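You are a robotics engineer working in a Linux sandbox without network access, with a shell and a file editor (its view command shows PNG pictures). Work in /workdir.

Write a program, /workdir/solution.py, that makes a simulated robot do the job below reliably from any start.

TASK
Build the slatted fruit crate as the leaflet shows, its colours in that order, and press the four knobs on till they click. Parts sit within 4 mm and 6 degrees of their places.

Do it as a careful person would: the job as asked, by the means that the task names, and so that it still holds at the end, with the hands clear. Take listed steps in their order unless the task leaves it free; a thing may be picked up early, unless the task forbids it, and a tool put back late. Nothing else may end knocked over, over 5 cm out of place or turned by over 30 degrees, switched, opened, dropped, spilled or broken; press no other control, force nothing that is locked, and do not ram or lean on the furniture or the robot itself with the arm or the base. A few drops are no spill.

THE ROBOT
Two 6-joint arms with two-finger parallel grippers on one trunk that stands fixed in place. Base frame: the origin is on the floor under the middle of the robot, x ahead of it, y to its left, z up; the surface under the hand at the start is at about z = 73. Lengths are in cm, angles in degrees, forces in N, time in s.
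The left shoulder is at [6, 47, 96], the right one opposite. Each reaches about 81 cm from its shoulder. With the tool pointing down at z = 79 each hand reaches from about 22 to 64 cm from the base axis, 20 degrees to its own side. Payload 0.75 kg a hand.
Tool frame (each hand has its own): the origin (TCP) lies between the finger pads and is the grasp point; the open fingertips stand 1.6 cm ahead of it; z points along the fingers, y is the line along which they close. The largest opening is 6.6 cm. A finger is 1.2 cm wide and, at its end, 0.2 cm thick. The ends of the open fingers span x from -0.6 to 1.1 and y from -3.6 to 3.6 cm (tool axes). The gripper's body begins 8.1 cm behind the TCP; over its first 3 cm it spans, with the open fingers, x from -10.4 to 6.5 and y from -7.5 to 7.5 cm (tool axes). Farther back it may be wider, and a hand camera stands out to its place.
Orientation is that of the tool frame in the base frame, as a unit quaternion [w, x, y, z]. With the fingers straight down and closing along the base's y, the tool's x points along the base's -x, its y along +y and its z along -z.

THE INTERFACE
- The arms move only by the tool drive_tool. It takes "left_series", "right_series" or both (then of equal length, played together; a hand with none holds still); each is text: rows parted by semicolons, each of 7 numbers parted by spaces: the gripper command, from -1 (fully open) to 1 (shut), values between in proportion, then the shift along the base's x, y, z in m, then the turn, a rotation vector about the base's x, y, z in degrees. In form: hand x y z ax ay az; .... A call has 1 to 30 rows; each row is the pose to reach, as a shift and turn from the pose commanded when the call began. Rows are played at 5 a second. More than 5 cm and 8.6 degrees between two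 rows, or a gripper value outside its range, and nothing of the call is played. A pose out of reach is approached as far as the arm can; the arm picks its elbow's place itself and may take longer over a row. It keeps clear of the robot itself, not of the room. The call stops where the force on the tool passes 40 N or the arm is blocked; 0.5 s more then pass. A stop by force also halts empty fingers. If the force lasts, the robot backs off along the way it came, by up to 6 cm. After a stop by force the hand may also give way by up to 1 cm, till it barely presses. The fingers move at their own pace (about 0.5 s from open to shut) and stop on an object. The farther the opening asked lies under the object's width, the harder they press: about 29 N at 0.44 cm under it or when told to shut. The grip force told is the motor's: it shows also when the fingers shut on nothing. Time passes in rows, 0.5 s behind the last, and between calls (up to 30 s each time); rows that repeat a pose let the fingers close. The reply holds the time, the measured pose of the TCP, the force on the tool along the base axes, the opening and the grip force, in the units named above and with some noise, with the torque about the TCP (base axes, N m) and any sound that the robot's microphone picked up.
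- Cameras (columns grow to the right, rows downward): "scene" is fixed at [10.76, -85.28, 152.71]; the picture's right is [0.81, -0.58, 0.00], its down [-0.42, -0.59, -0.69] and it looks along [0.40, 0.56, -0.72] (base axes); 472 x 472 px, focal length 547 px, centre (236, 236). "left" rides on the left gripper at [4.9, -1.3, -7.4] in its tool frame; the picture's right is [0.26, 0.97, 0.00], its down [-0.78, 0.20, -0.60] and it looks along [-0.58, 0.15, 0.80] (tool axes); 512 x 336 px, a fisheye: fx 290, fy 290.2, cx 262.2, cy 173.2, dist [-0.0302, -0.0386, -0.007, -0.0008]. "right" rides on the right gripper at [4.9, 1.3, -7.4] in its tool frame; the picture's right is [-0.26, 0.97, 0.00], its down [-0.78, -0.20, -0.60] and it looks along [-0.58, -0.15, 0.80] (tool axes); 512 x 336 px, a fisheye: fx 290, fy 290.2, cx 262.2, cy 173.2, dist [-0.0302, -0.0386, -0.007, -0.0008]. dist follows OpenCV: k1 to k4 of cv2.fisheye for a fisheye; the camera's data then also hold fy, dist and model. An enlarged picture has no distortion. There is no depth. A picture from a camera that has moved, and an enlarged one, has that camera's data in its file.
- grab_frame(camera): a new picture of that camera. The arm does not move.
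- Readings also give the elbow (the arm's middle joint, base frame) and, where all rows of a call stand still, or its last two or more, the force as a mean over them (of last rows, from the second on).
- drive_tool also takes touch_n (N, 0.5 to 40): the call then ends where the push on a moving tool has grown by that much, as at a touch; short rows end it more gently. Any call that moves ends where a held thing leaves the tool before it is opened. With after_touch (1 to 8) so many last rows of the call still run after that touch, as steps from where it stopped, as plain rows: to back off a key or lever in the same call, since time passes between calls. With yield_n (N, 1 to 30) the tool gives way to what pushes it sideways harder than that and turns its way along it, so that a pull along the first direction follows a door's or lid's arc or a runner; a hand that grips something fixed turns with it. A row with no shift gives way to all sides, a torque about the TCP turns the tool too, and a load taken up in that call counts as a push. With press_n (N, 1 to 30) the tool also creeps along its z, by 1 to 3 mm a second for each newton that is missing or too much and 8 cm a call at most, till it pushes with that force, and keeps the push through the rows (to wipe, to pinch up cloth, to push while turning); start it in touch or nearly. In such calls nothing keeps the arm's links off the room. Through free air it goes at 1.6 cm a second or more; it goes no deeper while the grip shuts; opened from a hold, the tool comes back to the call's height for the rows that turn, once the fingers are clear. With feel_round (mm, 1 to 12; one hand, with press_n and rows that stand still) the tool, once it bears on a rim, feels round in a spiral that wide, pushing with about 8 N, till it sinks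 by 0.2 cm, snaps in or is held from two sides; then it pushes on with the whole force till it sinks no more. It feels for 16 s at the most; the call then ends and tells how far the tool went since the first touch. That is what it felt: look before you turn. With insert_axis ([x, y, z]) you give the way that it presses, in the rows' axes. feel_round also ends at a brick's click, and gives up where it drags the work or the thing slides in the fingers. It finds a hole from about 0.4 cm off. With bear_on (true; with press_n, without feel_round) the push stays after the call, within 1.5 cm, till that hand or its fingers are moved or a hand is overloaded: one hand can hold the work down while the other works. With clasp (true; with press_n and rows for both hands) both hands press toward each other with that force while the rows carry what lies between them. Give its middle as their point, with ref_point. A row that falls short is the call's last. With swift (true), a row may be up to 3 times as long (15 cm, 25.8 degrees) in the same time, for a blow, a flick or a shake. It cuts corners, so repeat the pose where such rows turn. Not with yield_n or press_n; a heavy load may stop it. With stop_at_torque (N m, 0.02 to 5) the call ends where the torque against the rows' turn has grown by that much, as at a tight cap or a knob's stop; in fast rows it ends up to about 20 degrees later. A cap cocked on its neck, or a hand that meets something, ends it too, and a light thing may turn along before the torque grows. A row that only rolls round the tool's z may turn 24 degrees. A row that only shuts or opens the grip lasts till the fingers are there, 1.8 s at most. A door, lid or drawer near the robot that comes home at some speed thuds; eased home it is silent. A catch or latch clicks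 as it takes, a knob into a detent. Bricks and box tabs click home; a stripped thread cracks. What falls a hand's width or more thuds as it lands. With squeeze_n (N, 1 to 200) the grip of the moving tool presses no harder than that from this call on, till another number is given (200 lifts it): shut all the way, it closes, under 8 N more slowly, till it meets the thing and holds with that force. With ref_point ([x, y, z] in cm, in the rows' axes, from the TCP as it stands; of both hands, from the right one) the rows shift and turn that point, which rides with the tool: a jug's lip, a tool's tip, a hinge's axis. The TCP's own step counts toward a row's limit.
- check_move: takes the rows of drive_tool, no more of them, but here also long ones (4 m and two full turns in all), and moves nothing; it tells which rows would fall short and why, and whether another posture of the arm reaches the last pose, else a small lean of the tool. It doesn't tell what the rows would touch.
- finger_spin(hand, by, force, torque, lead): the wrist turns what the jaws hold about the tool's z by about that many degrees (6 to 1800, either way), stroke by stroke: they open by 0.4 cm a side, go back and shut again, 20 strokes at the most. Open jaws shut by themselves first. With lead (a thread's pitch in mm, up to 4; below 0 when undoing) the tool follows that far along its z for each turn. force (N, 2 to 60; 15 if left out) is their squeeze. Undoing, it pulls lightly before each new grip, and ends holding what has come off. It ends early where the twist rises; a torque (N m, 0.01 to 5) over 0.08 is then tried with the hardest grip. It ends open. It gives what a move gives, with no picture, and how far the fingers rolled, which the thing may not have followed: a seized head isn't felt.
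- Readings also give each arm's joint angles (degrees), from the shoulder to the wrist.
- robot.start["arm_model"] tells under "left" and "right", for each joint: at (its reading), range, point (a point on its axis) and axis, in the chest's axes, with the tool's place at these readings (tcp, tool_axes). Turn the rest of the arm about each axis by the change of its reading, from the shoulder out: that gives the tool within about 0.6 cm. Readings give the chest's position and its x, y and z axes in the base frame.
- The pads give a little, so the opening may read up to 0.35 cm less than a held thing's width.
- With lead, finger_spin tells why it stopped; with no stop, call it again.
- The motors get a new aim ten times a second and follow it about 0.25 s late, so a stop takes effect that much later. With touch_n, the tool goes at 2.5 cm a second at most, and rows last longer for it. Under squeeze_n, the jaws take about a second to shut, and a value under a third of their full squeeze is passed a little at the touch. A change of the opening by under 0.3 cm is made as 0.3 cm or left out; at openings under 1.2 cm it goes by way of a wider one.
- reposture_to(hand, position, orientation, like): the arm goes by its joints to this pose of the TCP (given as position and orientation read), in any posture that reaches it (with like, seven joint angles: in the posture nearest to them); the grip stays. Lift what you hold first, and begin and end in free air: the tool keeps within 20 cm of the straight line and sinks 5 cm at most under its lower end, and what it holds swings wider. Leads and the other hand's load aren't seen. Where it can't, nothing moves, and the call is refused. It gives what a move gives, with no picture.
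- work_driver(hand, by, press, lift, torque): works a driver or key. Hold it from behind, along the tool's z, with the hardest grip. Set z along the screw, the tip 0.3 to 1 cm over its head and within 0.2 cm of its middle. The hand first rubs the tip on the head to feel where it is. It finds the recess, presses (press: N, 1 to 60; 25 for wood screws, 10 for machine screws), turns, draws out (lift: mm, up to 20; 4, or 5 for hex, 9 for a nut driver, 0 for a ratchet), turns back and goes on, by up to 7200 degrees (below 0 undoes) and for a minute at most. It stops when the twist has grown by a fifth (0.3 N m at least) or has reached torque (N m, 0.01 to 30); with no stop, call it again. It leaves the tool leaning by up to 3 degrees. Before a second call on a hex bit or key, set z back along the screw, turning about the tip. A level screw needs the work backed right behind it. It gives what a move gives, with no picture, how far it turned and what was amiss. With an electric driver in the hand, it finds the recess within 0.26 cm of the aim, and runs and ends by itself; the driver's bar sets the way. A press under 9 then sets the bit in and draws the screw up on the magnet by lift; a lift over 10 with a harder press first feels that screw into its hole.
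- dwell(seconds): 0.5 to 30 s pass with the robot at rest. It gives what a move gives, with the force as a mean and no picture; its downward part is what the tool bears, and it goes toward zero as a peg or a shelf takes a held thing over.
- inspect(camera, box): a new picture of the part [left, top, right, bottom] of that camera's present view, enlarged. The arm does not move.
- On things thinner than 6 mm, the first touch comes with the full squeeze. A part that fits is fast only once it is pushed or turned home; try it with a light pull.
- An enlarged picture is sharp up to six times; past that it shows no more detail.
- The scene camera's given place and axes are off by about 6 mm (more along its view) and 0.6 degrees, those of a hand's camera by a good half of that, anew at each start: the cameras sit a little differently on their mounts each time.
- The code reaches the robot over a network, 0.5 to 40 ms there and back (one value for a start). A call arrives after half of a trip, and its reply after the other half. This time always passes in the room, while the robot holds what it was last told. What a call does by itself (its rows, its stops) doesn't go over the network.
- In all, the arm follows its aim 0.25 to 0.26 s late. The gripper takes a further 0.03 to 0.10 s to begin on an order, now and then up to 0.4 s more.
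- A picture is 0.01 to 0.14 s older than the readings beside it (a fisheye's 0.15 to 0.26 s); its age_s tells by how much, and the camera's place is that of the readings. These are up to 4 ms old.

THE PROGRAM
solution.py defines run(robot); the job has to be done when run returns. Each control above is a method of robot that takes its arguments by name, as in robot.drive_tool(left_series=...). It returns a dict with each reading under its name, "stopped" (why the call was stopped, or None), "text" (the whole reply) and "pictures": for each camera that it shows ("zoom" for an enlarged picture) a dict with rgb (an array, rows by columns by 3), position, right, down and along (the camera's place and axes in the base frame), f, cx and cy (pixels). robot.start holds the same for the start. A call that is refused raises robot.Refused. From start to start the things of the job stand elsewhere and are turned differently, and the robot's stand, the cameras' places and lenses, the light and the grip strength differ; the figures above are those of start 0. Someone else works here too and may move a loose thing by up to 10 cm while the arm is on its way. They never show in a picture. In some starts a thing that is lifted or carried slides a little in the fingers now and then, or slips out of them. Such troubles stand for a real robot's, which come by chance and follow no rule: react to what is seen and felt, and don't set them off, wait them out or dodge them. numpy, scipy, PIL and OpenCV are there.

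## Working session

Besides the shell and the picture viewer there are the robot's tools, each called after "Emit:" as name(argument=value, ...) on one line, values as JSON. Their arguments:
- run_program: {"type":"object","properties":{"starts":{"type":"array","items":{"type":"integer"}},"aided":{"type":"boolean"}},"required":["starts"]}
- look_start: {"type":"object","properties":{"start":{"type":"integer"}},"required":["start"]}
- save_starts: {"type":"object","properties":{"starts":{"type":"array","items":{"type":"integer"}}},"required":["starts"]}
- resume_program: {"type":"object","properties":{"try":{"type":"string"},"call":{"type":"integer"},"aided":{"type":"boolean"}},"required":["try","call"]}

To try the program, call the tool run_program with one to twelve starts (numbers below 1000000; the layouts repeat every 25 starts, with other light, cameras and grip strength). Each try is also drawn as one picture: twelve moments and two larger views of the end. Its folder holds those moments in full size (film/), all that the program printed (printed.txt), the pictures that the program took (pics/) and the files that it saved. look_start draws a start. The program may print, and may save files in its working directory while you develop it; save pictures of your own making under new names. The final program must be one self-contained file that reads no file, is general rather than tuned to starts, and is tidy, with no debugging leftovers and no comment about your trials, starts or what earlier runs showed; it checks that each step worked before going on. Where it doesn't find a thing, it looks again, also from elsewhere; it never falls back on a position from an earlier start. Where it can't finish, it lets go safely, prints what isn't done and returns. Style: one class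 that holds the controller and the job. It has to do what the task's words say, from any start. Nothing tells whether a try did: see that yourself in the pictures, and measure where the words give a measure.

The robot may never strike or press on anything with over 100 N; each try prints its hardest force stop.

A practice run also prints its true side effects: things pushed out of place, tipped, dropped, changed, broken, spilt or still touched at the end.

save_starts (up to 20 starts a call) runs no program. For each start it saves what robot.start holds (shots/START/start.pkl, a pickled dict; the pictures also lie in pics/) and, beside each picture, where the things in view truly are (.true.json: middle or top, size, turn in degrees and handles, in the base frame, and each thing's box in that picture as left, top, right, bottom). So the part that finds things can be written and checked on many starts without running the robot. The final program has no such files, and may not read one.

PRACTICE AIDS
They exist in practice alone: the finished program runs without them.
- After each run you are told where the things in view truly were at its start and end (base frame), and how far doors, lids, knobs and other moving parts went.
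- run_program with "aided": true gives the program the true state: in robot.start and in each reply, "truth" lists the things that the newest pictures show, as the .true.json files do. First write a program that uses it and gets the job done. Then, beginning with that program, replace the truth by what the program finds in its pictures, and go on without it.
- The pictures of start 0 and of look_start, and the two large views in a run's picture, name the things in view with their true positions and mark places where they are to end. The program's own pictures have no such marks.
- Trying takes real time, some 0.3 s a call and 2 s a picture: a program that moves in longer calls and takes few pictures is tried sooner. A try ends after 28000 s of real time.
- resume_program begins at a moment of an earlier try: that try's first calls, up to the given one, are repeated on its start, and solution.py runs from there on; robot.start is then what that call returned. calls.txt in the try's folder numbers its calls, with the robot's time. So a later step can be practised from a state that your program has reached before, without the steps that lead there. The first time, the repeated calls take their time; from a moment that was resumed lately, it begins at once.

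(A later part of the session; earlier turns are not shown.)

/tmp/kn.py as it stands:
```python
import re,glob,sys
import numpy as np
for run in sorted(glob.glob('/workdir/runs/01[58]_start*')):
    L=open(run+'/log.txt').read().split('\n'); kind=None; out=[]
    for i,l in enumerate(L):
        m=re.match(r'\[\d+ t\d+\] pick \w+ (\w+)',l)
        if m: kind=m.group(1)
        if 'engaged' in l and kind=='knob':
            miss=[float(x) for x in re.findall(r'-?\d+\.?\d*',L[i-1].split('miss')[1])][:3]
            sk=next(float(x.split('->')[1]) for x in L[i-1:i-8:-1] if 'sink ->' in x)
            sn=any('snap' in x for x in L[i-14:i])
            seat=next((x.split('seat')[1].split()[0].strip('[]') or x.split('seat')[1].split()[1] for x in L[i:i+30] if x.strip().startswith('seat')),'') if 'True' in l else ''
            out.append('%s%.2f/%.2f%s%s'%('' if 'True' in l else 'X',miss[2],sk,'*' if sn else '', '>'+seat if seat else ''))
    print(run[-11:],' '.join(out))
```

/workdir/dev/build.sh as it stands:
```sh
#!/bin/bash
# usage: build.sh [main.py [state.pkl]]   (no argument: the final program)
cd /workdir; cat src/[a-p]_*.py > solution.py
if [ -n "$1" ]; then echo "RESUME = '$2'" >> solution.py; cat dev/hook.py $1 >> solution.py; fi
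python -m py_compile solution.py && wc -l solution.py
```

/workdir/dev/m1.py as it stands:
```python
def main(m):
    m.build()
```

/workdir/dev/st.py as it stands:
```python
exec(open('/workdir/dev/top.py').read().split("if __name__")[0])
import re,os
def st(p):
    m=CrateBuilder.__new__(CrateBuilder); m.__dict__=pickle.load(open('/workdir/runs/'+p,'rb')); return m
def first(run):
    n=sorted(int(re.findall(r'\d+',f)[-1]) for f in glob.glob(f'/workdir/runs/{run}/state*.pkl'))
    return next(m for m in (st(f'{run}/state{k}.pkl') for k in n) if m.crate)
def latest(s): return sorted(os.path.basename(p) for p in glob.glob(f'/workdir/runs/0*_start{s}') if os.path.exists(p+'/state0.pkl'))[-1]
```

```bash
cd /workdir; (OMP_NUM_THREADS=1 timeout 560 python dev/dry.py 0 1 2 3 4 5 6 7 8 9 > /tmp/d1.txt 2>&1 &  OMP_NUM_THREADS=1 timeout 560 python dev/dry.py 10 11 13 14 16 17 18 19 20 > /tmp/d2.txt 2>&1; wait); cat /tmp/d1.txt /tmp/d2.txt | cut -c1-150 | head -90
```

```text
start 0 views [3, 3, 3, 3]
  move place_crate 0 r knob/red from [ 26. -12.] roll 111 tilt  0 off  0.0 -> [ 38. -66.] roll  88 tilt 23 cost 20.4 effort 0.0
  built 18 moves 9 time 11
start 1 views [3, 3, 3, 3]
  built 18 moves 10 time 17
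start 2 views [3, 3, 3, 3]
  built 18 moves 9 time 13
start 3 views [3, 3, 3, 3]
  move fetch 9 r short/wood from [ 65. -11.] roll  27 tilt 37 off -6.0 -> [ 56. -20.] roll   0 tilt 36 cost 6.3 effort 8.3
  built 18 moves 8 time 12
start 4 views [3, 3, 3, 3]
  move make_room 2 r short/wood from [ 70. -14.] roll  -1 tilt 39 off -7.0 -> [ 62. -59.] roll   0 tilt 36 cost 16.5 effort 11.1
  built 18 moves 15 time 18
start 5 views [3, 3, 3, 3]
  move place_crate 0 r knob/red from [ 31. -11.] roll  88 tilt  0 off  0.0 -> [ 37. -64.] roll  88 tilt  0 cost 21.2 effort 0.0
  built 18 moves 16 time 23
start 6 views [3, 3, 3, 3]
  built 18 moves 9 time 15
start 7 views [3, 3, 3, 3]
  move fetch 3 l long/blue from [66.  6.] roll   0 tilt 37 off  8.6 -> [49. -0.] roll   0 tilt 36 cost 7.3 effort 7.3
  move fetch 9 r short/wood from [ 70. -36.] roll  -1 tilt 20 off  0.1 -> [ 61. -34.] roll   0 tilt 12 cost 4.8 effort 6.8
  built 18 moves 8 time 13
start 8 views [3, 3, 3, 3]
  built 18 moves 16 time 25
start 9 views [3, 3, 3, 3]
  built 18 moves 11 time 15
start 10 views [3, 3, 3, 3]
  built 18 moves 6 time 11
start 11 views [3, 3, 3, 3]
  move fetch 13 r handle/teal from [ 69. -54.] roll  97 tilt 14 off -6.8 -> [ 44. -47.] roll  97 tilt 14 cost 19.4 effort 1.9
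  built 18 moves 12 time 17
start 13 views [3, 3, 3, 3]
  built 18 moves 7 time 13
start 14 views [3, 3, 3, 3]
  move fetch 9 r short/wood from [ 68. -15.] roll  -0 tilt 37 off -6.2 -> [48. -6.] roll   0 tilt 36 cost 5.7 effort 7.1
  built 18 moves 15 time 21
start 16 views [3, 3, 3, 3]
  built 18 moves 8 time 16
start 17 views [3, 3, 3, 3]
  built 18 moves 10 time 15
start 18 views [3, 3, 3, 3]
  built 18 moves 4 time 6
start 19 views [3, 3, 3, 3]
  built 18 moves 9 time 14
start 20 views [3, 3, 3, 3]
  built 18 moves 10 time 12
```

```bash
cd /workdir; cp -r src /tmp/src_019; dev/build.sh dev/m1.py
```

```text
1764 solution.py
```

Emit:
run_program(starts=[12,15,21,19,20,11])

```text
start 12: the program ran to its end; ended at 1262 s after 1247 calls; force stops 0; side effects: none; picture: runs/019_start12/film.png
truly, at the start (base frame, cm): crate floor middle [51.0, -24.6, 80.5], turned -9.0 degrees; short slat middle [37.6, -38.4, 74.6], turned -2.0 degrees; short slat middle [37.4, -44.0, 74.6], turned -2.0 degrees; long blue slat middle [65.5, 6.9, 74.6], turned -97.0 degrees; long blue slat middle [30.0, -6.5, 74.6], turned -93.0 degrees; short slat middle [37.3, -49.6, 74.6], turned -2.0 degrees; short slat middle [34.8, -57.2, 74.6], turned -156.0 degrees; long yellow slat middle [50.8, 4.2, 74.6], turned -92.0 degrees; long yellow slat middle [34.1, 4.7, 74.6], turned -92.0 degrees; short slat middle [59.7, -37.7, 74.6], turned -4.0 degrees; short slat middle [55.4, -44.6, 74.6], turned -2.0 degrees; long pink slat middle [58.8, 8.1, 74.6], turned 97.0 degrees; long pink slat middle [39.7, 4.5, 74.6], turned -92.0 degrees; handle slat middle [55.3, -50.2, 76.3], turned -2.0 degrees; handle slat middle [63.5, -57.6, 76.3], turned -173.0 degrees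; crate knob middle [27.4, -27.5, 74.1], turned 130.0 degrees
truly, at the end (base frame, cm): crate floor middle [45.1, -26.2, 80.5], turned -3.0 degrees; short slat middle [35.3, -25.6, 76.7], turned -93.0 degrees; short slat middle [54.8, -26.8, 79.5], turned 87.0 degrees; long blue slat middle [44.7, -32.9, 78.1], turned 177.0 degrees; long blue slat middle [45.4, -19.5, 78.1], turned 177.0 degrees; short slat middle [35.3, -25.6, 82.3], turned -93.0 degrees; short slat middle [35.3, -25.7, 79.5], turned 86.0 degrees; long yellow slat middle [44.6, -32.9, 80.9], turned 177.0 degrees; long yellow slat middle [45.5, -19.4, 80.9], turned 177.0 degrees; short slat middle [54.8, -26.8, 82.3], turned -93.0 degrees; short slat middle [54.9, -26.7, 76.7], turned 87.0 degrees; long pink slat middle [44.7, -33.0, 83.7], turned -3.0 degrees; long pink slat middle [45.5, -19.5, 83.7], turned 177.0 degrees; handle slat middle [54.9, -26.8, 86.8], turned 87.0 degrees; handle slat middle [35.3, -25.7, 86.8], turned 87.0 degrees; crate knob middle [54.5, -33.5, 87.0], turned 65.0 degrees
built 18 [1247 t1262] real 1896

start 15: the program ran to its end; ended at 1555 s after 1463 calls; force stops 0; side effects: none; picture: runs/019_start15/film.png
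truly, at the start (base frame, cm): crate floor middle [56.5, -7.2, 80.5], turned -90.0 degrees; short slat middle [42.9, -23.9, 74.6], turned 0.0 degrees; short slat middle [42.9, -29.5, 74.6], turned 0.0 degrees; long blue slat middle [68.8, 12.1, 74.6], turned 83.0 degrees; long blue slat middle [49.4, 19.0, 74.6], turned -90.0 degrees; short slat middle [42.8, -35.1, 74.6], turned 0.0 degrees; short slat middle [42.8, -40.7, 74.6], turned 0.0 degrees; long yellow slat middle [55.0, 19.0, 74.6], turned -90.0 degrees; long yellow slat middle [31.6, 12.6, 73.7], turned 87.0 degrees; short slat middle [60.9, -24.0, 74.6], turned 0.0 degrees; short slat middle [60.9, -29.6, 74.6], turned 0.0 degrees; long pink slat middle [62.3, 27.4, 74.6], turned 91.0 degrees; long pink slat middle [43.8, 19.1, 74.6], turned -90.0 degrees; handle slat middle [45.1, -50.3, 75.4], turned -173.0 degrees; handle slat middle [67.7, -38.4, 76.3], turned 157.0 degrees; crate knob middle [32.2, -20.1, 74.1], turned 79.0 degrees
truly, at the end (base frame, cm): crate floor middle [44.8, -27.7, 80.5], turned -90.0 degrees; short slat middle [44.7, -37.4, 76.7], turned 0.0 degrees; short slat middle [44.7, -37.5, 82.3], turned 0.0 degrees; long blue slat middle [51.5, -27.7, 78.1], turned -90.0 degrees; long blue slat middle [38.0, -27.6, 78.1], turned -90.0 degrees; short slat middle [44.8, -17.9, 76.7], turned 0.0 degrees; short slat middle [44.8, -17.8, 79.5], turned -180.0 degrees; long yellow slat middle [38.0, -27.6, 80.9], turned -90.0 degrees; long yellow slat middle [51.5, -27.7, 80.9], turned 90.0 degrees; short slat middle [44.9, -17.9, 82.3], turned -180.0 degrees; short slat middle [44.7, -37.4, 79.5], turned 0.0 degrees; long pink slat middle [51.5, -27.8, 83.7], turned 90.0 degrees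; long pink slat middle [38.0, -27.7, 83.7], turned -90.0 degrees; handle slat middle [44.9, -17.8, 86.8], turned 0.0 degrees; handle slat middle [44.7, -37.4, 86.8], turned -180.0 degrees; crate knob middle [37.9, -37.4, 87.0], turned 24.0 degrees
built 18 [1463 t1555] real 2166

start 21: the program ran to its end; ended at 1307 s after 1279 calls; force stops 0; side effects: none; picture: runs/019_start21/film.png
truly, at the start (base frame, cm): crate floor middle [46.8, -13.8, 80.5], turned -93.0 degrees; short slat middle [32.5, -30.0, 74.6], turned -3.0 degrees; short slat middle [32.2, -35.6, 74.6], turned -3.0 degrees; long blue slat middle [57.6, 11.9, 74.6], turned -93.0 degrees; long blue slat middle [42.8, 15.2, 74.6], turned -93.0 degrees; short slat middle [32.0, -41.2, 74.6], turned -3.0 degrees; short slat middle [33.1, -51.9, 74.6], turned 54.0 degrees; long yellow slat middle [46.4, 12.4, 74.6], turned -93.0 degrees; long yellow slat middle [29.6, 13.2, 74.6], turned -93.0 degrees; short slat middle [50.5, -30.8, 74.6], turned -3.0 degrees; short slat middle [50.2, -36.4, 74.6], turned -3.0 degrees; long pink slat middle [52.0, 12.1, 74.6], turned -93.0 degrees; long pink slat middle [35.8, 7.3, 74.6], turned 81.0 degrees; handle slat middle [53.3, -41.3, 76.3], turned 178.0 degrees; handle slat middle [53.6, -53.5, 76.3], turned -133.0 degrees; crate knob middle [28.2, -3.5, 75.0], turned 43.0 degrees
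truly, at the end (base frame, cm): crate floor middle [43.6, -21.3, 80.5], turned -89.0 degrees; short slat middle [43.4, -11.5, 76.7], turned 1.0 degrees; short slat middle [43.7, -31.1, 79.5], turned -179.0 degrees; long blue slat middle [36.8, -21.5, 78.1], turned -89.0 degrees; long blue slat middle [50.4, -21.2, 78.1], turned -89.0 degrees; short slat middle [43.4, -11.5, 82.3], turned -179.0 degrees; short slat middle [43.9, -31.0, 82.3], turned -179.0 degrees; long yellow slat middle [36.8, -21.5, 80.9], turned -89.0 degrees; long yellow slat middle [50.3, -21.1, 80.9], turned -89.0 degrees; short slat middle [43.3, -11.5, 79.5], turned -179.0 degrees; short slat middle [43.7, -31.1, 76.7], turned 1.0 degrees; long pink slat middle [36.8, -21.4, 83.7], turned -88.0 degrees; long pink slat middle [50.4, -21.1, 83.7], turned 91.0 degrees; handle slat middle [43.9, -31.0, 86.8], turned -178.0 degrees; handle slat middle [43.4, -11.4, 86.8], turned 2.0 degrees; crate knob middle [37.0, -31.2, 87.0], turned 116.0 degrees
built 18 [1279 t1307] real 1946

start 19: the program ran to its end; ended at 1552 s after 1435 calls; force stops 0; side effects: none; picture: runs/019_start19/film.png
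truly, at the start (base frame, cm): crate floor middle [47.5, -10.7, 80.5], turned -89.0 degrees; short slat middle [34.3, -27.8, 74.6], turned 1.0 degrees; short slat middle [34.4, -33.4, 74.6], turned 1.0 degrees; long blue slat middle [58.0, 14.8, 74.6], turned 108.0 degrees; long blue slat middle [39.7, 15.3, 74.6], turned -89.0 degrees; short slat middle [35.7, -15.6, 74.6], turned -92.0 degrees; short slat middle [32.9, -50.1, 74.6], turned -86.0 degrees; long yellow slat middle [45.3, 15.4, 74.6], turned -89.0 degrees; long yellow slat middle [28.5, 15.1, 74.6], turned -89.0 degrees; short slat middle [52.3, -27.5, 74.6], turned 1.0 degrees; short slat middle [52.4, -33.1, 74.6], turned 1.0 degrees; long pink slat middle [50.9, 15.5, 74.6], turned -89.0 degrees; long pink slat middle [34.1, 15.2, 74.6], turned -89.0 degrees; handle slat middle [43.1, -48.3, 76.3], turned -85.0 degrees; handle slat middle [54.0, -48.5, 76.3], turned 135.0 degrees; crate knob middle [25.7, 0.6, 75.0], turned 63.0 degrees
truly, at the end (base frame, cm): crate floor middle [40.4, -21.6, 80.5], turned -87.0 degrees; short slat middle [39.9, -11.8, 76.7], turned 3.0 degrees; short slat middle [40.9, -31.4, 76.7], turned 3.0 degrees; long blue slat middle [47.1, -21.3, 78.1], turned 93.0 degrees; long blue slat middle [33.6, -22.0, 78.1], turned -87.0 degrees; short slat middle [40.8, -31.4, 79.5], turned -177.0 degrees; short slat middle [39.9, -11.9, 82.3], turned -177.0 degrees; long yellow slat middle [33.6, -21.9, 80.9], turned -87.0 degrees; long yellow slat middle [47.2, -21.2, 80.9], turned -87.0 degrees; short slat middle [40.9, -31.4, 82.3], turned 3.0 degrees; short slat middle [39.9, -11.8, 79.5], turned 3.0 degrees; long pink slat middle [47.1, -21.2, 83.7], turned -87.0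 degrees; long pink slat middle [33.6, -22.0, 83.7], turned -87.0 degrees; handle slat middle [39.9, -11.8, 86.8], turned -177.0 degrees; handle slat middle [40.9, -31.4, 86.8], turned 3.0 degrees; crate knob middle [33.1, -12.2, 87.0], turned 100.0 degrees
built 18 [1435 t1552] real 2033

start 20: the program ran to its end; ended at 1239 s after 1240 calls; force stops 0; side effects: none; picture: runs/019_start20/film.png
truly, at the start (base frame, cm): crate floor middle [57.2, -17.3, 80.5], turned -91.0 degrees; short slat middle [40.1, -31.8, 74.6], turned 156.0 degrees; short slat middle [43.3, -39.4, 74.6], turned -1.0 degrees; long blue slat middle [68.8, 16.7, 74.6], turned -85.0 degrees; long blue slat middle [50.4, 9.0, 74.6], turned -91.0 degrees; short slat middle [41.4, -44.3, 74.6], turned -3.0 degrees; short slat middle [49.1, -57.7, 74.3], turned 15.0 degrees; long yellow slat middle [56.0, 8.9, 74.6], turned -91.0 degrees; long yellow slat middle [32.0, 8.1, 73.7], turned -92.0 degrees; short slat middle [61.4, -34.2, 74.6], turned -1.0 degrees; short slat middle [61.3, -39.8, 74.6], turned -1.0 degrees; long pink slat middle [61.6, 8.9, 74.6], turned -91.0 degrees; long pink slat middle [44.6, -0.3, 74.6], turned 97.0 degrees; handle slat middle [61.2, -45.4, 76.3], turned -1.0 degrees; handle slat middle [64.0, -50.2, 76.3], turned 175.0 degrees; crate knob middle [38.3, 11.7, 75.0], turned -79.0 degrees
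truly, at the end (base frame, cm): crate floor middle [43.0, -23.8, 80.5], turned -89.0 degrees; short slat middle [43.3, -33.6, 79.5], turned -179.0 degrees; short slat middle [42.8, -14.1, 79.5], turned 1.0 degrees; long blue slat middle [49.8, -23.7, 78.1], turned -89.0 degrees; long blue slat middle [36.3, -24.0, 78.1], turned -89.0 degrees; short slat middle [43.3, -33.6, 76.7], turned 1.0 degrees; short slat middle [42.8, -14.1, 82.3], turned 1.0 degrees; long yellow slat middle [36.3, -23.9, 80.9], turned -89.0 degrees; long yellow slat middle [49.8, -23.8, 80.9], turned -89.0 degrees; short slat middle [43.3, -33.7, 82.3], turned 1.0 degrees; short slat middle [42.8, -14.1, 76.7], turned -179.0 degrees; long pink slat middle [36.2, -23.9, 83.7], turned -89.0 degrees; long pink slat middle [49.8, -23.7, 83.7], turned 91.0 degrees; handle slat middle [43.3, -33.7, 86.8], turned 1.0 degrees; handle slat middle [42.8, -14.1, 86.8], turned 1.0 degrees; crate knob middle [50.0, -33.5, 87.0], turned 0.0 degrees
built 18 [1240 t1239] real 1837

start 11: the program ran to its end; ended at 1323 s after 1346 calls; force stops 0; side effects: none; picture: runs/019_start11/film.png
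truly, at the start (base frame, cm): crate floor middle [51.6, -14.5, 80.5], turned -91.0 degrees; short slat middle [38.0, -31.2, 74.6], turned -1.0 degrees; short slat middle [37.9, -36.8, 74.6], turned -1.0 degrees; long blue slat middle [63.8, 5.4, 74.6], turned -89.0 degrees; long blue slat middle [44.6, 11.8, 74.6], turned -91.0 degrees; short slat middle [37.8, -42.4, 74.6], turned -1.0 degrees; short slat middle [35.3, -50.0, 74.6], turned -22.0 degrees; long yellow slat middle [50.2, 11.7, 74.6], turned -91.0 degrees; long yellow slat middle [33.3, 16.1, 74.6], turned -97.0 degrees; short slat middle [56.0, -31.4, 74.6], turned -1.0 degrees; short slat middle [55.9, -37.0, 74.6], turned -1.0 degrees; long pink slat middle [55.8, 11.7, 74.6], turned -91.0 degrees; long pink slat middle [39.0, 11.8, 74.6], turned -91.0 degrees; handle slat middle [69.9, -54.9, 74.0], turned -122.0 degrees; handle slat middle [48.6, -55.3, 76.1], turned -93.0 degrees; crate knob middle [34.2, -19.6, 75.0], turned 176.0 degrees
truly, at the end (base frame, cm): crate floor middle [39.9, -20.4, 80.5], turned -87.0 degrees; short slat middle [40.5, -30.2, 79.5], turned 3.0 degrees; short slat middle [40.5, -30.2, 76.7], turned -177.0 degrees; long blue slat middle [33.2, -20.8, 78.1], turned -87.0 degrees; long blue slat middle [46.6, -20.0, 78.1], turned -87.0 degrees; short slat middle [40.5, -30.2, 82.3], turned 3.0 degrees; short slat middle [39.4, -10.6, 82.3], turned -177.0 degrees; long yellow slat middle [33.2, -20.9, 80.9], turned -87.0 degrees; long yellow slat middle [46.7, -20.0, 80.9], turned -87.0 degrees; short slat middle [39.4, -10.7, 79.5], turned -177.0 degrees; short slat middle [39.4, -10.7, 76.7], turned -177.0 degrees; long pink slat middle [33.1, -20.8, 83.7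], turned -87.0 degrees; long pink slat middle [46.6, -20.0, 83.7], turned -87.0 degrees; handle slat middle [39.3, -10.7, 86.8], turned -177.0 degrees; handle slat middle [40.4, -30.2, 86.8], turned -177.0 degrees; crate knob middle [47.3, -29.8, 87.0], turned -148.0 degrees
built 18 [1346 t1323] real 1968
```

```bash
cd /workdir; for s in 12 15 21 19 20 11; do echo "== $s snaps $(grep -c snap runs/019_start$s/log.txt) short $(grep -c 'out of reach' runs/019_start$s/log.txt)"; grep -E "SETBACK|drag" runs/019_start$s/log.txt | cut -c1-150; grep pick runs/019_start$s/log.txt | awk '$NF>7' | cut -c1-130; done; python /tmp/kn.py >/dev/null; sed -i 's/01\[58\]_start/019_start/' /tmp/kn.py; python /tmp/kn.py
```

```text
== 12 snaps 4 short 0
[406 t459] drag left [66.24  6.99 74.61] [66.8  16.7  76.8  60.22 19.1  76.8 ]
[383 t436] pick left long pink [59.54  8.22 74.59] roll 0 z [ 0.05 -0.4  -0.91] off 8.8 cost 8.5
[515 t605] pick left long blue [65.4  10.67 74.6 ] roll 0 z [ 0.37 -0.64 -0.67] off 8.7 cost 16.5
== 15 snaps 4 short 0
[592 t686] drag left [69.32 12.17 74.35] [69.83 22.37 76.73 63.25 24.76 76.73]
[485 t573] pick right short wood [ 42.88 -40.63  74.61] roll 0 z [ 0.    0.14 -0.99] off 0.4 cost 8.2
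[569 t662] pick left long pink [62.49 27.52 74.61] roll 0 z [ 0.01 -0.41 -0.91] off 4.6 cost 8.8
[701 t838] pick left long blue [62.59 14.75 74.61] roll 0 z [ 0.13 -0.73 -0.67] off 8.7 cost 17.2
== 21 snaps 4 short 0
[242] SETBACK the right arm stopped in row 1 (right hand): the arm was blocked; the commanded pose is now the measured one play<lead<sink<pick<move<ma
[242] SETBACK the right arm stopped in row 1 (right hand): the arm was blocked; the commanded pose is now the measured one play<le
== 19 snaps 4 short 0
[318] SETBACK the right arm stopped in row 4 (right hand): the held thing left the tool; the commanded pose is now the measured one play<lead<lift<pic
[684] SETBACK the right arm stopped in row 4 (right hand): the held thing left the tool; the commanded pose is now the measured one play<lead<lift<pic
[318] SETBACK the right arm stopped in row 4 (right hand): the held thing left the tool; the commanded pose is now the measured on
[684] SETBACK the right arm stopped in row 4 (right hand): the held thing left the tool; the commanded pose is now the measured on
[1306 t1416] pick left knob red [23.54 11.1  74.35] roll 91 z [-0.26 -0.01 -0.97] off -0.0 cost 19.6
== 20 snaps 4 short 0
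[206 t266] pick right knob red [31.05 -8.22 74.44] roll 180 z [-0.41  0.65 -0.64] off -0.0 cost 20.8
== 11 snaps 4 short 0
[1031 t1047] pick right handle teal [ 68.59 -54.2   74.19] roll 97 z [ 0.23  0.1  -0.97] off -6.8 cost 19.9
019_start11 0.20/-0.88>0.18 0.08/-1.07>0.13 0.32/-0.83>0.21 0.52/-0.65>0.05
019_start12 0.18/-0.96>0.21 0.03/-1.00>0.06 0.27/-0.86>0.34 -0.03/-0.99>0.16
019_start15 0.14/-0.91>0.12 0.29/-0.90>0.1 0.20/-0.93>0.24 0.19/-0.80>0.27
019_start19 0.14/-0.95>0.13 0.06/-0.91*>0.14 0.11/-0.97>0.13 0.13/-1.00>0.23
019_start20 0.11/-0.98>0.12 0.17/-1.03>0.24 0.20/-0.92>0.2 0.04/-0.89>0.02
019_start21 0.10/-1.02>0.19 0.16/-0.98>0.18 0.25/-0.85>0.17 -0.04/-0.21>0.06
```

View /workdir/runs/019_start15/film.png

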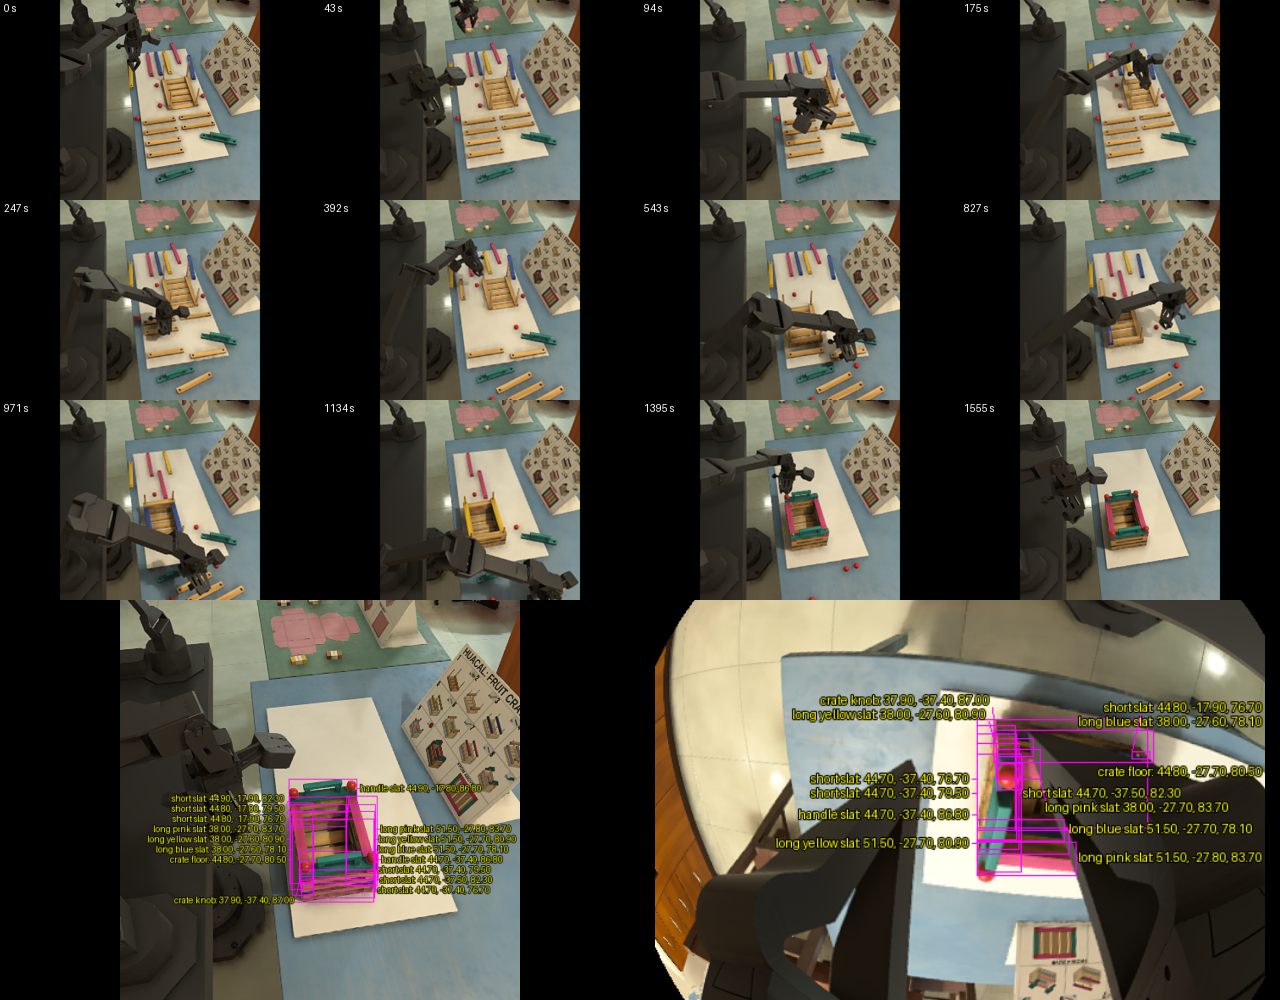

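```bash
cd /workdir; grep -v "^  " runs/019_start21/log.txt | cut -c1-150 | head -24; grep -B14 -A6 "^\[242\] SETBACK" runs/019_start21/log.txt | cut -c1-200; sed -n '238,244p' runs/019_start21/calls.txt | cut -c1-400
```

```text
[0 t0] recover
[100 t143] study [28.02 -3.49 75.06] [0. 0. 1.] True
[112 t156] study [ 26.87 -11.2   75.02] [0. 0. 1.] True
[124 t171] study [35.56 -9.32 75.04] [0. 0. 1.] True
[132 t179] study [59.45 -9.25 74.93] [0. 0. 1.] True
[132 t179] survey 18 mat [ 42.   -13.67] crate [ 46.66 -13.74] minq 0.75 built 0
[132 t179] pick right short wood [ 50.39 -30.74  74.61] roll -0 z [ 0.21 -0.01 -0.98] off -0.2 cost 3.7
[145 t193] put [ 57.96 -57.41  75.02] [-0.15 -0.14 -0.98]
[154 t203] pick right short wood [ 32.38 -29.89  74.61] roll -0 z [ 0.  0. -1.] off -2.6 cost 3.3
[168 t222] put [ 30.9  -20.24  75.91] [ 0.  0. -1.]
[178 t238] pick right knob red [35.56 -9.32 75.04] roll 0 z [ 0.  0. -1.] off -0.0 cost 3.0
[194 t256] put [ 45.   -45.74  75.92] [ 0. -0. -1.]
[213 t283] study [ 44.28 -45.58  75.02] [0. 0. 1.] True
[213 t283] pull [ 46.66 -13.74] [ 43.5 -21.5] 87 87 [1.95 6.8  2.67] [ 0.34  0.   -0.94]
[236 t307] pick right knob red [59.45 -9.25 74.93] roll 0 z [ 0.14  0.82 -0.56] off -0.0 cost 4.8
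[242] SETBACK the right arm stopped in row 1 (right hand): the arm was blocked; the commanded pose is now the measured one play<lead<sink<pick<move<ma
[242 t316] recover
[306 t409] study [28.04 -3.48 75.05] [0. 0. 1.] True
[318 t426] study [ 26.89 -11.25  75.04] [0. 0. 1.] True
[330 t442] study [ 44.29 -45.59  75.02] [0. 0. 1.] True
[343 t458] study [59.31 -9.29 74.99] [0. 0. 1.] True
[343 t458] survey 18 mat [ 42.   -13.67] crate [ 47.5  -15.59] minq 0.74 built 0
[343 t458] pick right short wood [ 32.11 -35.48  74.59] roll -0 z [-0.21  0.01 -0.98] off -0.7 cost 3.7
[356 t472] put [ 44.15 -60.02  74.93] [ 0.14 -0.13 -0.98]
     lead z 76.64 err [-0.05  0.07 -0.09] [-0.35  0.02 -0.37] F [ 9.3  8.5 -4.4]
     lead z 76.64 err [-0.09 -0.01 -0.08] [-0.19  0.11  0.43] F [ 9.4  8.2 -5.7]
     lead z 76.64 err [ 0.02 -0.11 -0.08] [ 0.02  0.02 -0.04] F [ 9.5  7.7 -7.4]
     lead z 76.64 err [-0.02 -0.01 -0.1 ] [-0.1  -0.13  0.06] F [ 9.8  7.3 -6.9]
     lead z 76.64 err [0.16 0.05 0.07] [ 0.01  0.34 -0.53] F [ 8.1  6.7 -9.5]
     lead z 76.64 err [-0.1   0.05  0.04] [ 0.26 -0.06  0.17] F [ 9.   6.3 -8.5]
   grip 4.2 4.16 0.1
     lead z 88.88 err [-0.04 -0.24 -0.24] [0.03 0.37 0.04] F [-1.  -0.9 -6. ]
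   fit#9 crate loose q 0.86 n 246 d [ 0.28  0.01 -0.02 -0.08  0.02  0.92]
[236 t307] pick right knob red [59.45 -9.25 74.93] roll 0 z [ 0.14  0.82 -0.56] off -0.0 cost 4.8
     lead z 81.37 err [ 0.14  0.32 -0.16] [-0.32 -0.09 -0.83] F [-2.1 -0.7  2.9]
   fit#10 knob loose q 0.79 n 19 d [ 0.06  0.07  0.07 -0.07  0.01 -0.05]
     lead z 79.14 err [-0.08  0.02  0.23] [-0.04 -0.25  0.04] F [2.9 1.9 3. ]
   !reply {'stops so far': 1, 'stopped in row 1 (right hand)': 'the arm was blocked; the commanded pose is now the measured one'}
[242] SETBACK the right arm stopped in row 1 (right hand): the arm was blocked; the commanded pose is now the measured one play<lead<sink<pick<move<make_room<work<build<main<run<<module><_run_c
[242 t316] recover
   !reply {'stops so far': 1}
   grip 4.9 4.85 0.1
   !reply {'stops so far': 1}
     lead z 82.40 err [ 0.02  0.08 -0.22] [-0.03  0.42  0.26] F [15.4  8.2 -6.4]
   !reply {'stops so far': 1}
238 314.7 s dwell
239 314.7 s grab_frame
240 314.7 s inspect
241 315.4 s drive_tool
242 316.5 s drive_tool
243 317.2 s drive_tool
244 318.1 s drive_tool
```

```bash
cd /workdir; for s in 21 11; do tac runs/019_start$s/log.txt | sed '/pick right knob/q' | tac | grep -v "lead z" | cut -c1-130 | head -42; done
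```

```text
[1221 t1258] pick right knob red [ 46.13 -50.26  75.01] roll 0 z [-0.1  -0.14 -0.98] off 0.0 cost 0.1
   !reply {'stops so far': 1}
   !reply {'stops so far': 1}
   fit#202 knob loose q 0.93 n 24 d [ 0.09 -0.04 -0.13  0.34 -0.02  0.  ]
   !reply {'stops so far': 1}
   !reply {'stops so far': 1}
   !reply {'stops so far': 1}
   !reply {'stops so far': 1}
   !reply {'stops so far': 1}
   !reply {'stops so far': 1}
   sink -> 0.03
   !reply {'stops so far': 1}
   grip 0 2.15 31.5
   !reply {'stops so far': 1}
   !reply {'stops so far': 1}
   fit#203 knob held q 0.87 n 25 d [ 0.06  0.05  0.02 -0.01  0.    0.  ]
[1236 t1270] thread [ 9.8 -6.8 13.2]
   !reply {'stops so far': 1}
   !reply {'stops so far': 1}
   !reply {'stops so far': 1}
   fit#204 knob held q 0.85 n 26 d [ 0.1   0.11  0.13  0.03 -0.    0.  ]
   fit#205 crate loose q 0.74 n 194 d [-0.06  0.07  0.02  0.1  -0.16  0.03]
   !reply {'stops so far': 1}
   sink -> 2.27
   !reply {'stops so far': 1}
   sink -> 0.97
   !reply {'stops so far': 1}
   sink -> 1.61
   !reply {'stops so far': 1}
   sink -> 0.90
   miss [ 0.07 -0.03  2.02  0.07 -0.03  2.02]
   !reply {'stops so far': 1}
   !reply {'stops so far': 1}
   !reply {'stops so far': 1}
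   !reply {'stops so far': 1}
   !reply {'stops so far': 1}
   sink -> -0.21
   !reply {'stops so far': 1}
   fit#206 knob held q 0.83 n 25 d [ 0.04  0.08  0.15  0.   -0.01  0.  ]
   fit#207 crate loose q 0.79 n 260 d [ 0.01 -0.02  0.03 -0.13  0.01 -0.12]
   miss [-0.01  0.03 -0.04 -0.01  0.03 -0.04]
   engaged True
[1281 t1267] pick right knob red [ 54.86 -47.08  75.01] roll 0 z [ 0.  0. -1.] off 0.0 cost 0.1
   fit#237 knob loose q 0.95 n 32 d [-0.09 -0.01  0.02 -0.35  0.02 -0.08]
   sink -> 0.06
   grip 0 2.13 32.6
   fit#238 knob held q 0.93 n 21 d [-0.18 -0.06  0.06 -0.01 -0.01 -0.  ]
[1296 t1278] thread [ 9.8 -6.8 13.2]
   fit#239 knob held q 0.90 n 25 d [-0.17 -0.07  0.07 -0.01  0.    0.  ]
   fit#240 crate loose q 0.79 n 398 d [-0.11  0.05  0.05  0.04  0.08  0.06]
   sink -> 2.16
   sink -> 1.91
   sink -> 1.20
   sink -> 0.52
   miss [-0.15  0.25  1.64 -0.15  0.25  1.64]
   sink -> 0.21
   miss [-0.12 -0.23  1.32 -0.12 -0.23  1.32]
   sink -> 0.33
   miss [0.1  0.05 1.45 0.1  0.05 1.45]
   sink -> 0.38
   miss [0.1  0.15 1.5  0.1  0.15 1.5 ]
   sink -> 0.16
   miss [0.11 0.01 1.28 0.11 0.01 1.28]
   sink -> -0.65
   fit#241 knob held q 0.87 n 23 d [-0.17 -0.1   0.12 -0.02 -0.    0.  ]
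   fit#242 crate loose q 0.80 n 326 d [-0.    0.06  0.01 -0.01  0.01  0.1 ]
   miss [0.   0.09 0.52 0.   0.09 0.52]
   engaged True
   miss [0.   0.09 0.52 0.   0.09 0.52]
   grip 3.5 3.52 0.1
   fit#243 crate loose q 0.81 n 427 d [ 0.06 -0.08  0.03 -0.09 -0.02  0.07]
   fit#244 knob loose q 0.95 n 30 d [-0.01 -0.03  0.05 -0.17  0.01 -0.  ]
   miss [ 0.03 -0.    0.05  0.03 -0.    0.05]
   seat [0.05 0.05]
[1321 t1300] settle knob red 
   miss [ 0.03 -0.    0.05  0.03 -0.    0.05]
[1321 t1300] press knob 0 22
   fit#245 knob loose q 0.95 n 30 d [ 0.01 -0.01  0.04 -0.16  0.4   0.  ]
   miss [0.01 0.01 0.04 0.01 0.01 0.04]
   seat [0.04 0.04]
   grip 0 0.0 24.1
   !reply {'heard': 'snap'}
   sink -> -0.19
   grip 3.6 3.6 0.0
```

```bash
cd /workdir; ls; wc -l src/*; ls runs | tail -20; grep -v "^  " runs/019_start21/log.txt | tail -60
```

```text
__pycache__
dev
pics
runs
shots
solution.py
src
start0
  327 src/a_head.py
   96 src/b_arm.py
   91 src/c_move.py
  497 src/d_see.py
  281 src/e_plan.py
  270 src/f_hand.py
  118 src/g_job.py
   63 src/t_motion.py
 1743 total
016_start1
017_start1
018_start11
018_start12
018_start13
018_start14
018_start15
018_start16
018_start17
018_start18
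018_start19
018_start20
018_start21
018_start5
019_start11
019_start12
019_start15
019_start19
019_start20
019_start21
[519 t628] put [ 26.54 -17.57  76.02] [ 0.01 -0.58 -0.81]
[528 t639] pick right long blue [ 26.49 -26.01  74.6 ] roll -1 z [ 0.  0. -1.] off 6.5 cost 0.8
[542 t656] thread [0.   6.8  4.15]
[567 t675] settle long blue 
[567 t675] pick right long blue [42.6  15.29 74.66] roll -1 z [ 0.03  0.59 -0.81] off -8.6 cost 4.8
[580 t691] put [ 56.58 -34.54  76.52] [-0.    0.58 -0.81]
[589 t701] pick right long blue [ 56.83 -26.02  74.55] roll -2 z [ 0.    0.34 -0.94] off -7.0 cost 1.2
[602 t712] thread [ 0.   -6.8   4.15]
[627 t731] settle long blue 
[627 t731] pick right short wood [ 58.13 -57.35  73.71] roll -0 z [ 0.  0. -1.] off -3.5 cost 0.4
[640 t744] thread [9.8  0.   5.55]
[668 t768] settle short wood 
[668 t768] pick right short wood [ 44.72 -60.54  73.7 ] roll 0 z [ 0.  0. -1.] off -3.5 cost 0.4
[681 t780] thread [-9.8   0.    5.55]
[707 t800] settle short wood 
[707 t800] pick right long yellow [29.4  13.33 74.59] roll -0 z [ 0.01  0.17 -0.98] off -6.7 cost 0.7
[720 t814] thread [ 0.   -6.8   6.95]
[743 t833] settle long yellow 
[743 t833] pick left long yellow [46.17 12.53 74.61] roll 0 z [ 0.  0. -1.] off 0.4 cost -1.0
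[757 t849] put [41.55  4.35 75.9 ] [ 0.    0.01 -1.  ]
[766 t856] pick right long yellow [41.41  3.82 74.53] roll -0 z [ 0.  0. -1.] off -6.5 cost 0.6
[780 t873] thread [0.   6.8  6.95]
[804 t892] settle long yellow 
[804 t892] pick right short wood [ 33.05 -51.88  74.6 ] roll 0 z [ 0.  0. -1.] off 3.5 cost 0.5
[817 t909] thread [-9.8   0.    8.35]
[844 t933] settle short wood 
[844 t933] pick right short wood [ 31.85 -41.09  74.6 ] roll -0 z [ 0.  0. -1.] off -3.5 cost 1.4
[857 t947] thread [9.8  0.   8.35]
[884 t972] settle short wood 
[884 t972] pick right long pink [35.63  7.41 74.6 ] roll 0 z [ 0.  0. -1.] off -6.5 cost 0.6
[897 t985] thread [ 0.   -6.8   9.75]
[918 t1002] settle long pink 
[918 t1002] pick left long pink [51.77 12.27 74.61] roll 0 z [-0.01 -0.21 -0.98] off 0.7 cost -1.6
[932 t1018] put [40.32  4.64 75.85] [-0.1  -0.18 -0.98]
[941 t1026] pick right long pink [39.96  3.8  74.55] roll -0 z [ 0.  0. -1.] off -6.5 cost 0.6
[955 t1041] thread [0.   6.8  9.75]
[979 t1060] settle long pink 
[979 t1060] pick right handle teal [ 53.23 -41.18  74.59] roll -1 z [ 0.  0. -1.] off 3.5 cost 0.4
[993 t1075] thread [-9.8   0.   11.15]
[1016 t1093] settle handle teal 
[1016 t1093] pick right handle teal [ 53.52 -53.25  74.65] roll 3 z [ 0.  0. -1.] off 3.6 cost 0.6
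[1029 t1106] thread [ 9.8   0.   11.15]
[1049 t1125] settle handle teal 
[1049 t1125] pick right knob red [ 26.89 -11.25  75.04] roll 0 z [ 0.  0. -1.] off 0.0 cost 0.0
[1064 t1137] thread [-9.8 -6.8 13.2]
[1085 t1154] settle knob red 
[1085 t1154] press knob 0 22
[1109 t1171] pick right knob red [28.04 -3.48 75.05] roll 0 z [ 0.  0. -1.] off 0.0 cost 0.0
[1125 t1187] thread [-9.8  6.8 13.2]
[1146 t1203] settle knob red 
[1146 t1203] press knob 0 22
[1164 t1216] pick right knob red [ 44.29 -45.59  75.02] roll 0 z [ 0.  0. -1.] off 0.0 cost 0.0
[1179 t1227] thread [ 9.8  6.8 13.2]
[1202 t1244] settle knob red 
[1202 t1244] press knob 0 22
[1221 t1258] pick right knob red [ 46.13 -50.26  75.01] roll 0 z [-0.1  -0.14 -0.98] off 0.0 cost 0.1
[1236 t1270] thread [ 9.8 -6.8 13.2]
[1258 t1289] settle knob red 
[1258 t1289] press knob 0 22
[1276 t1301] recover
```

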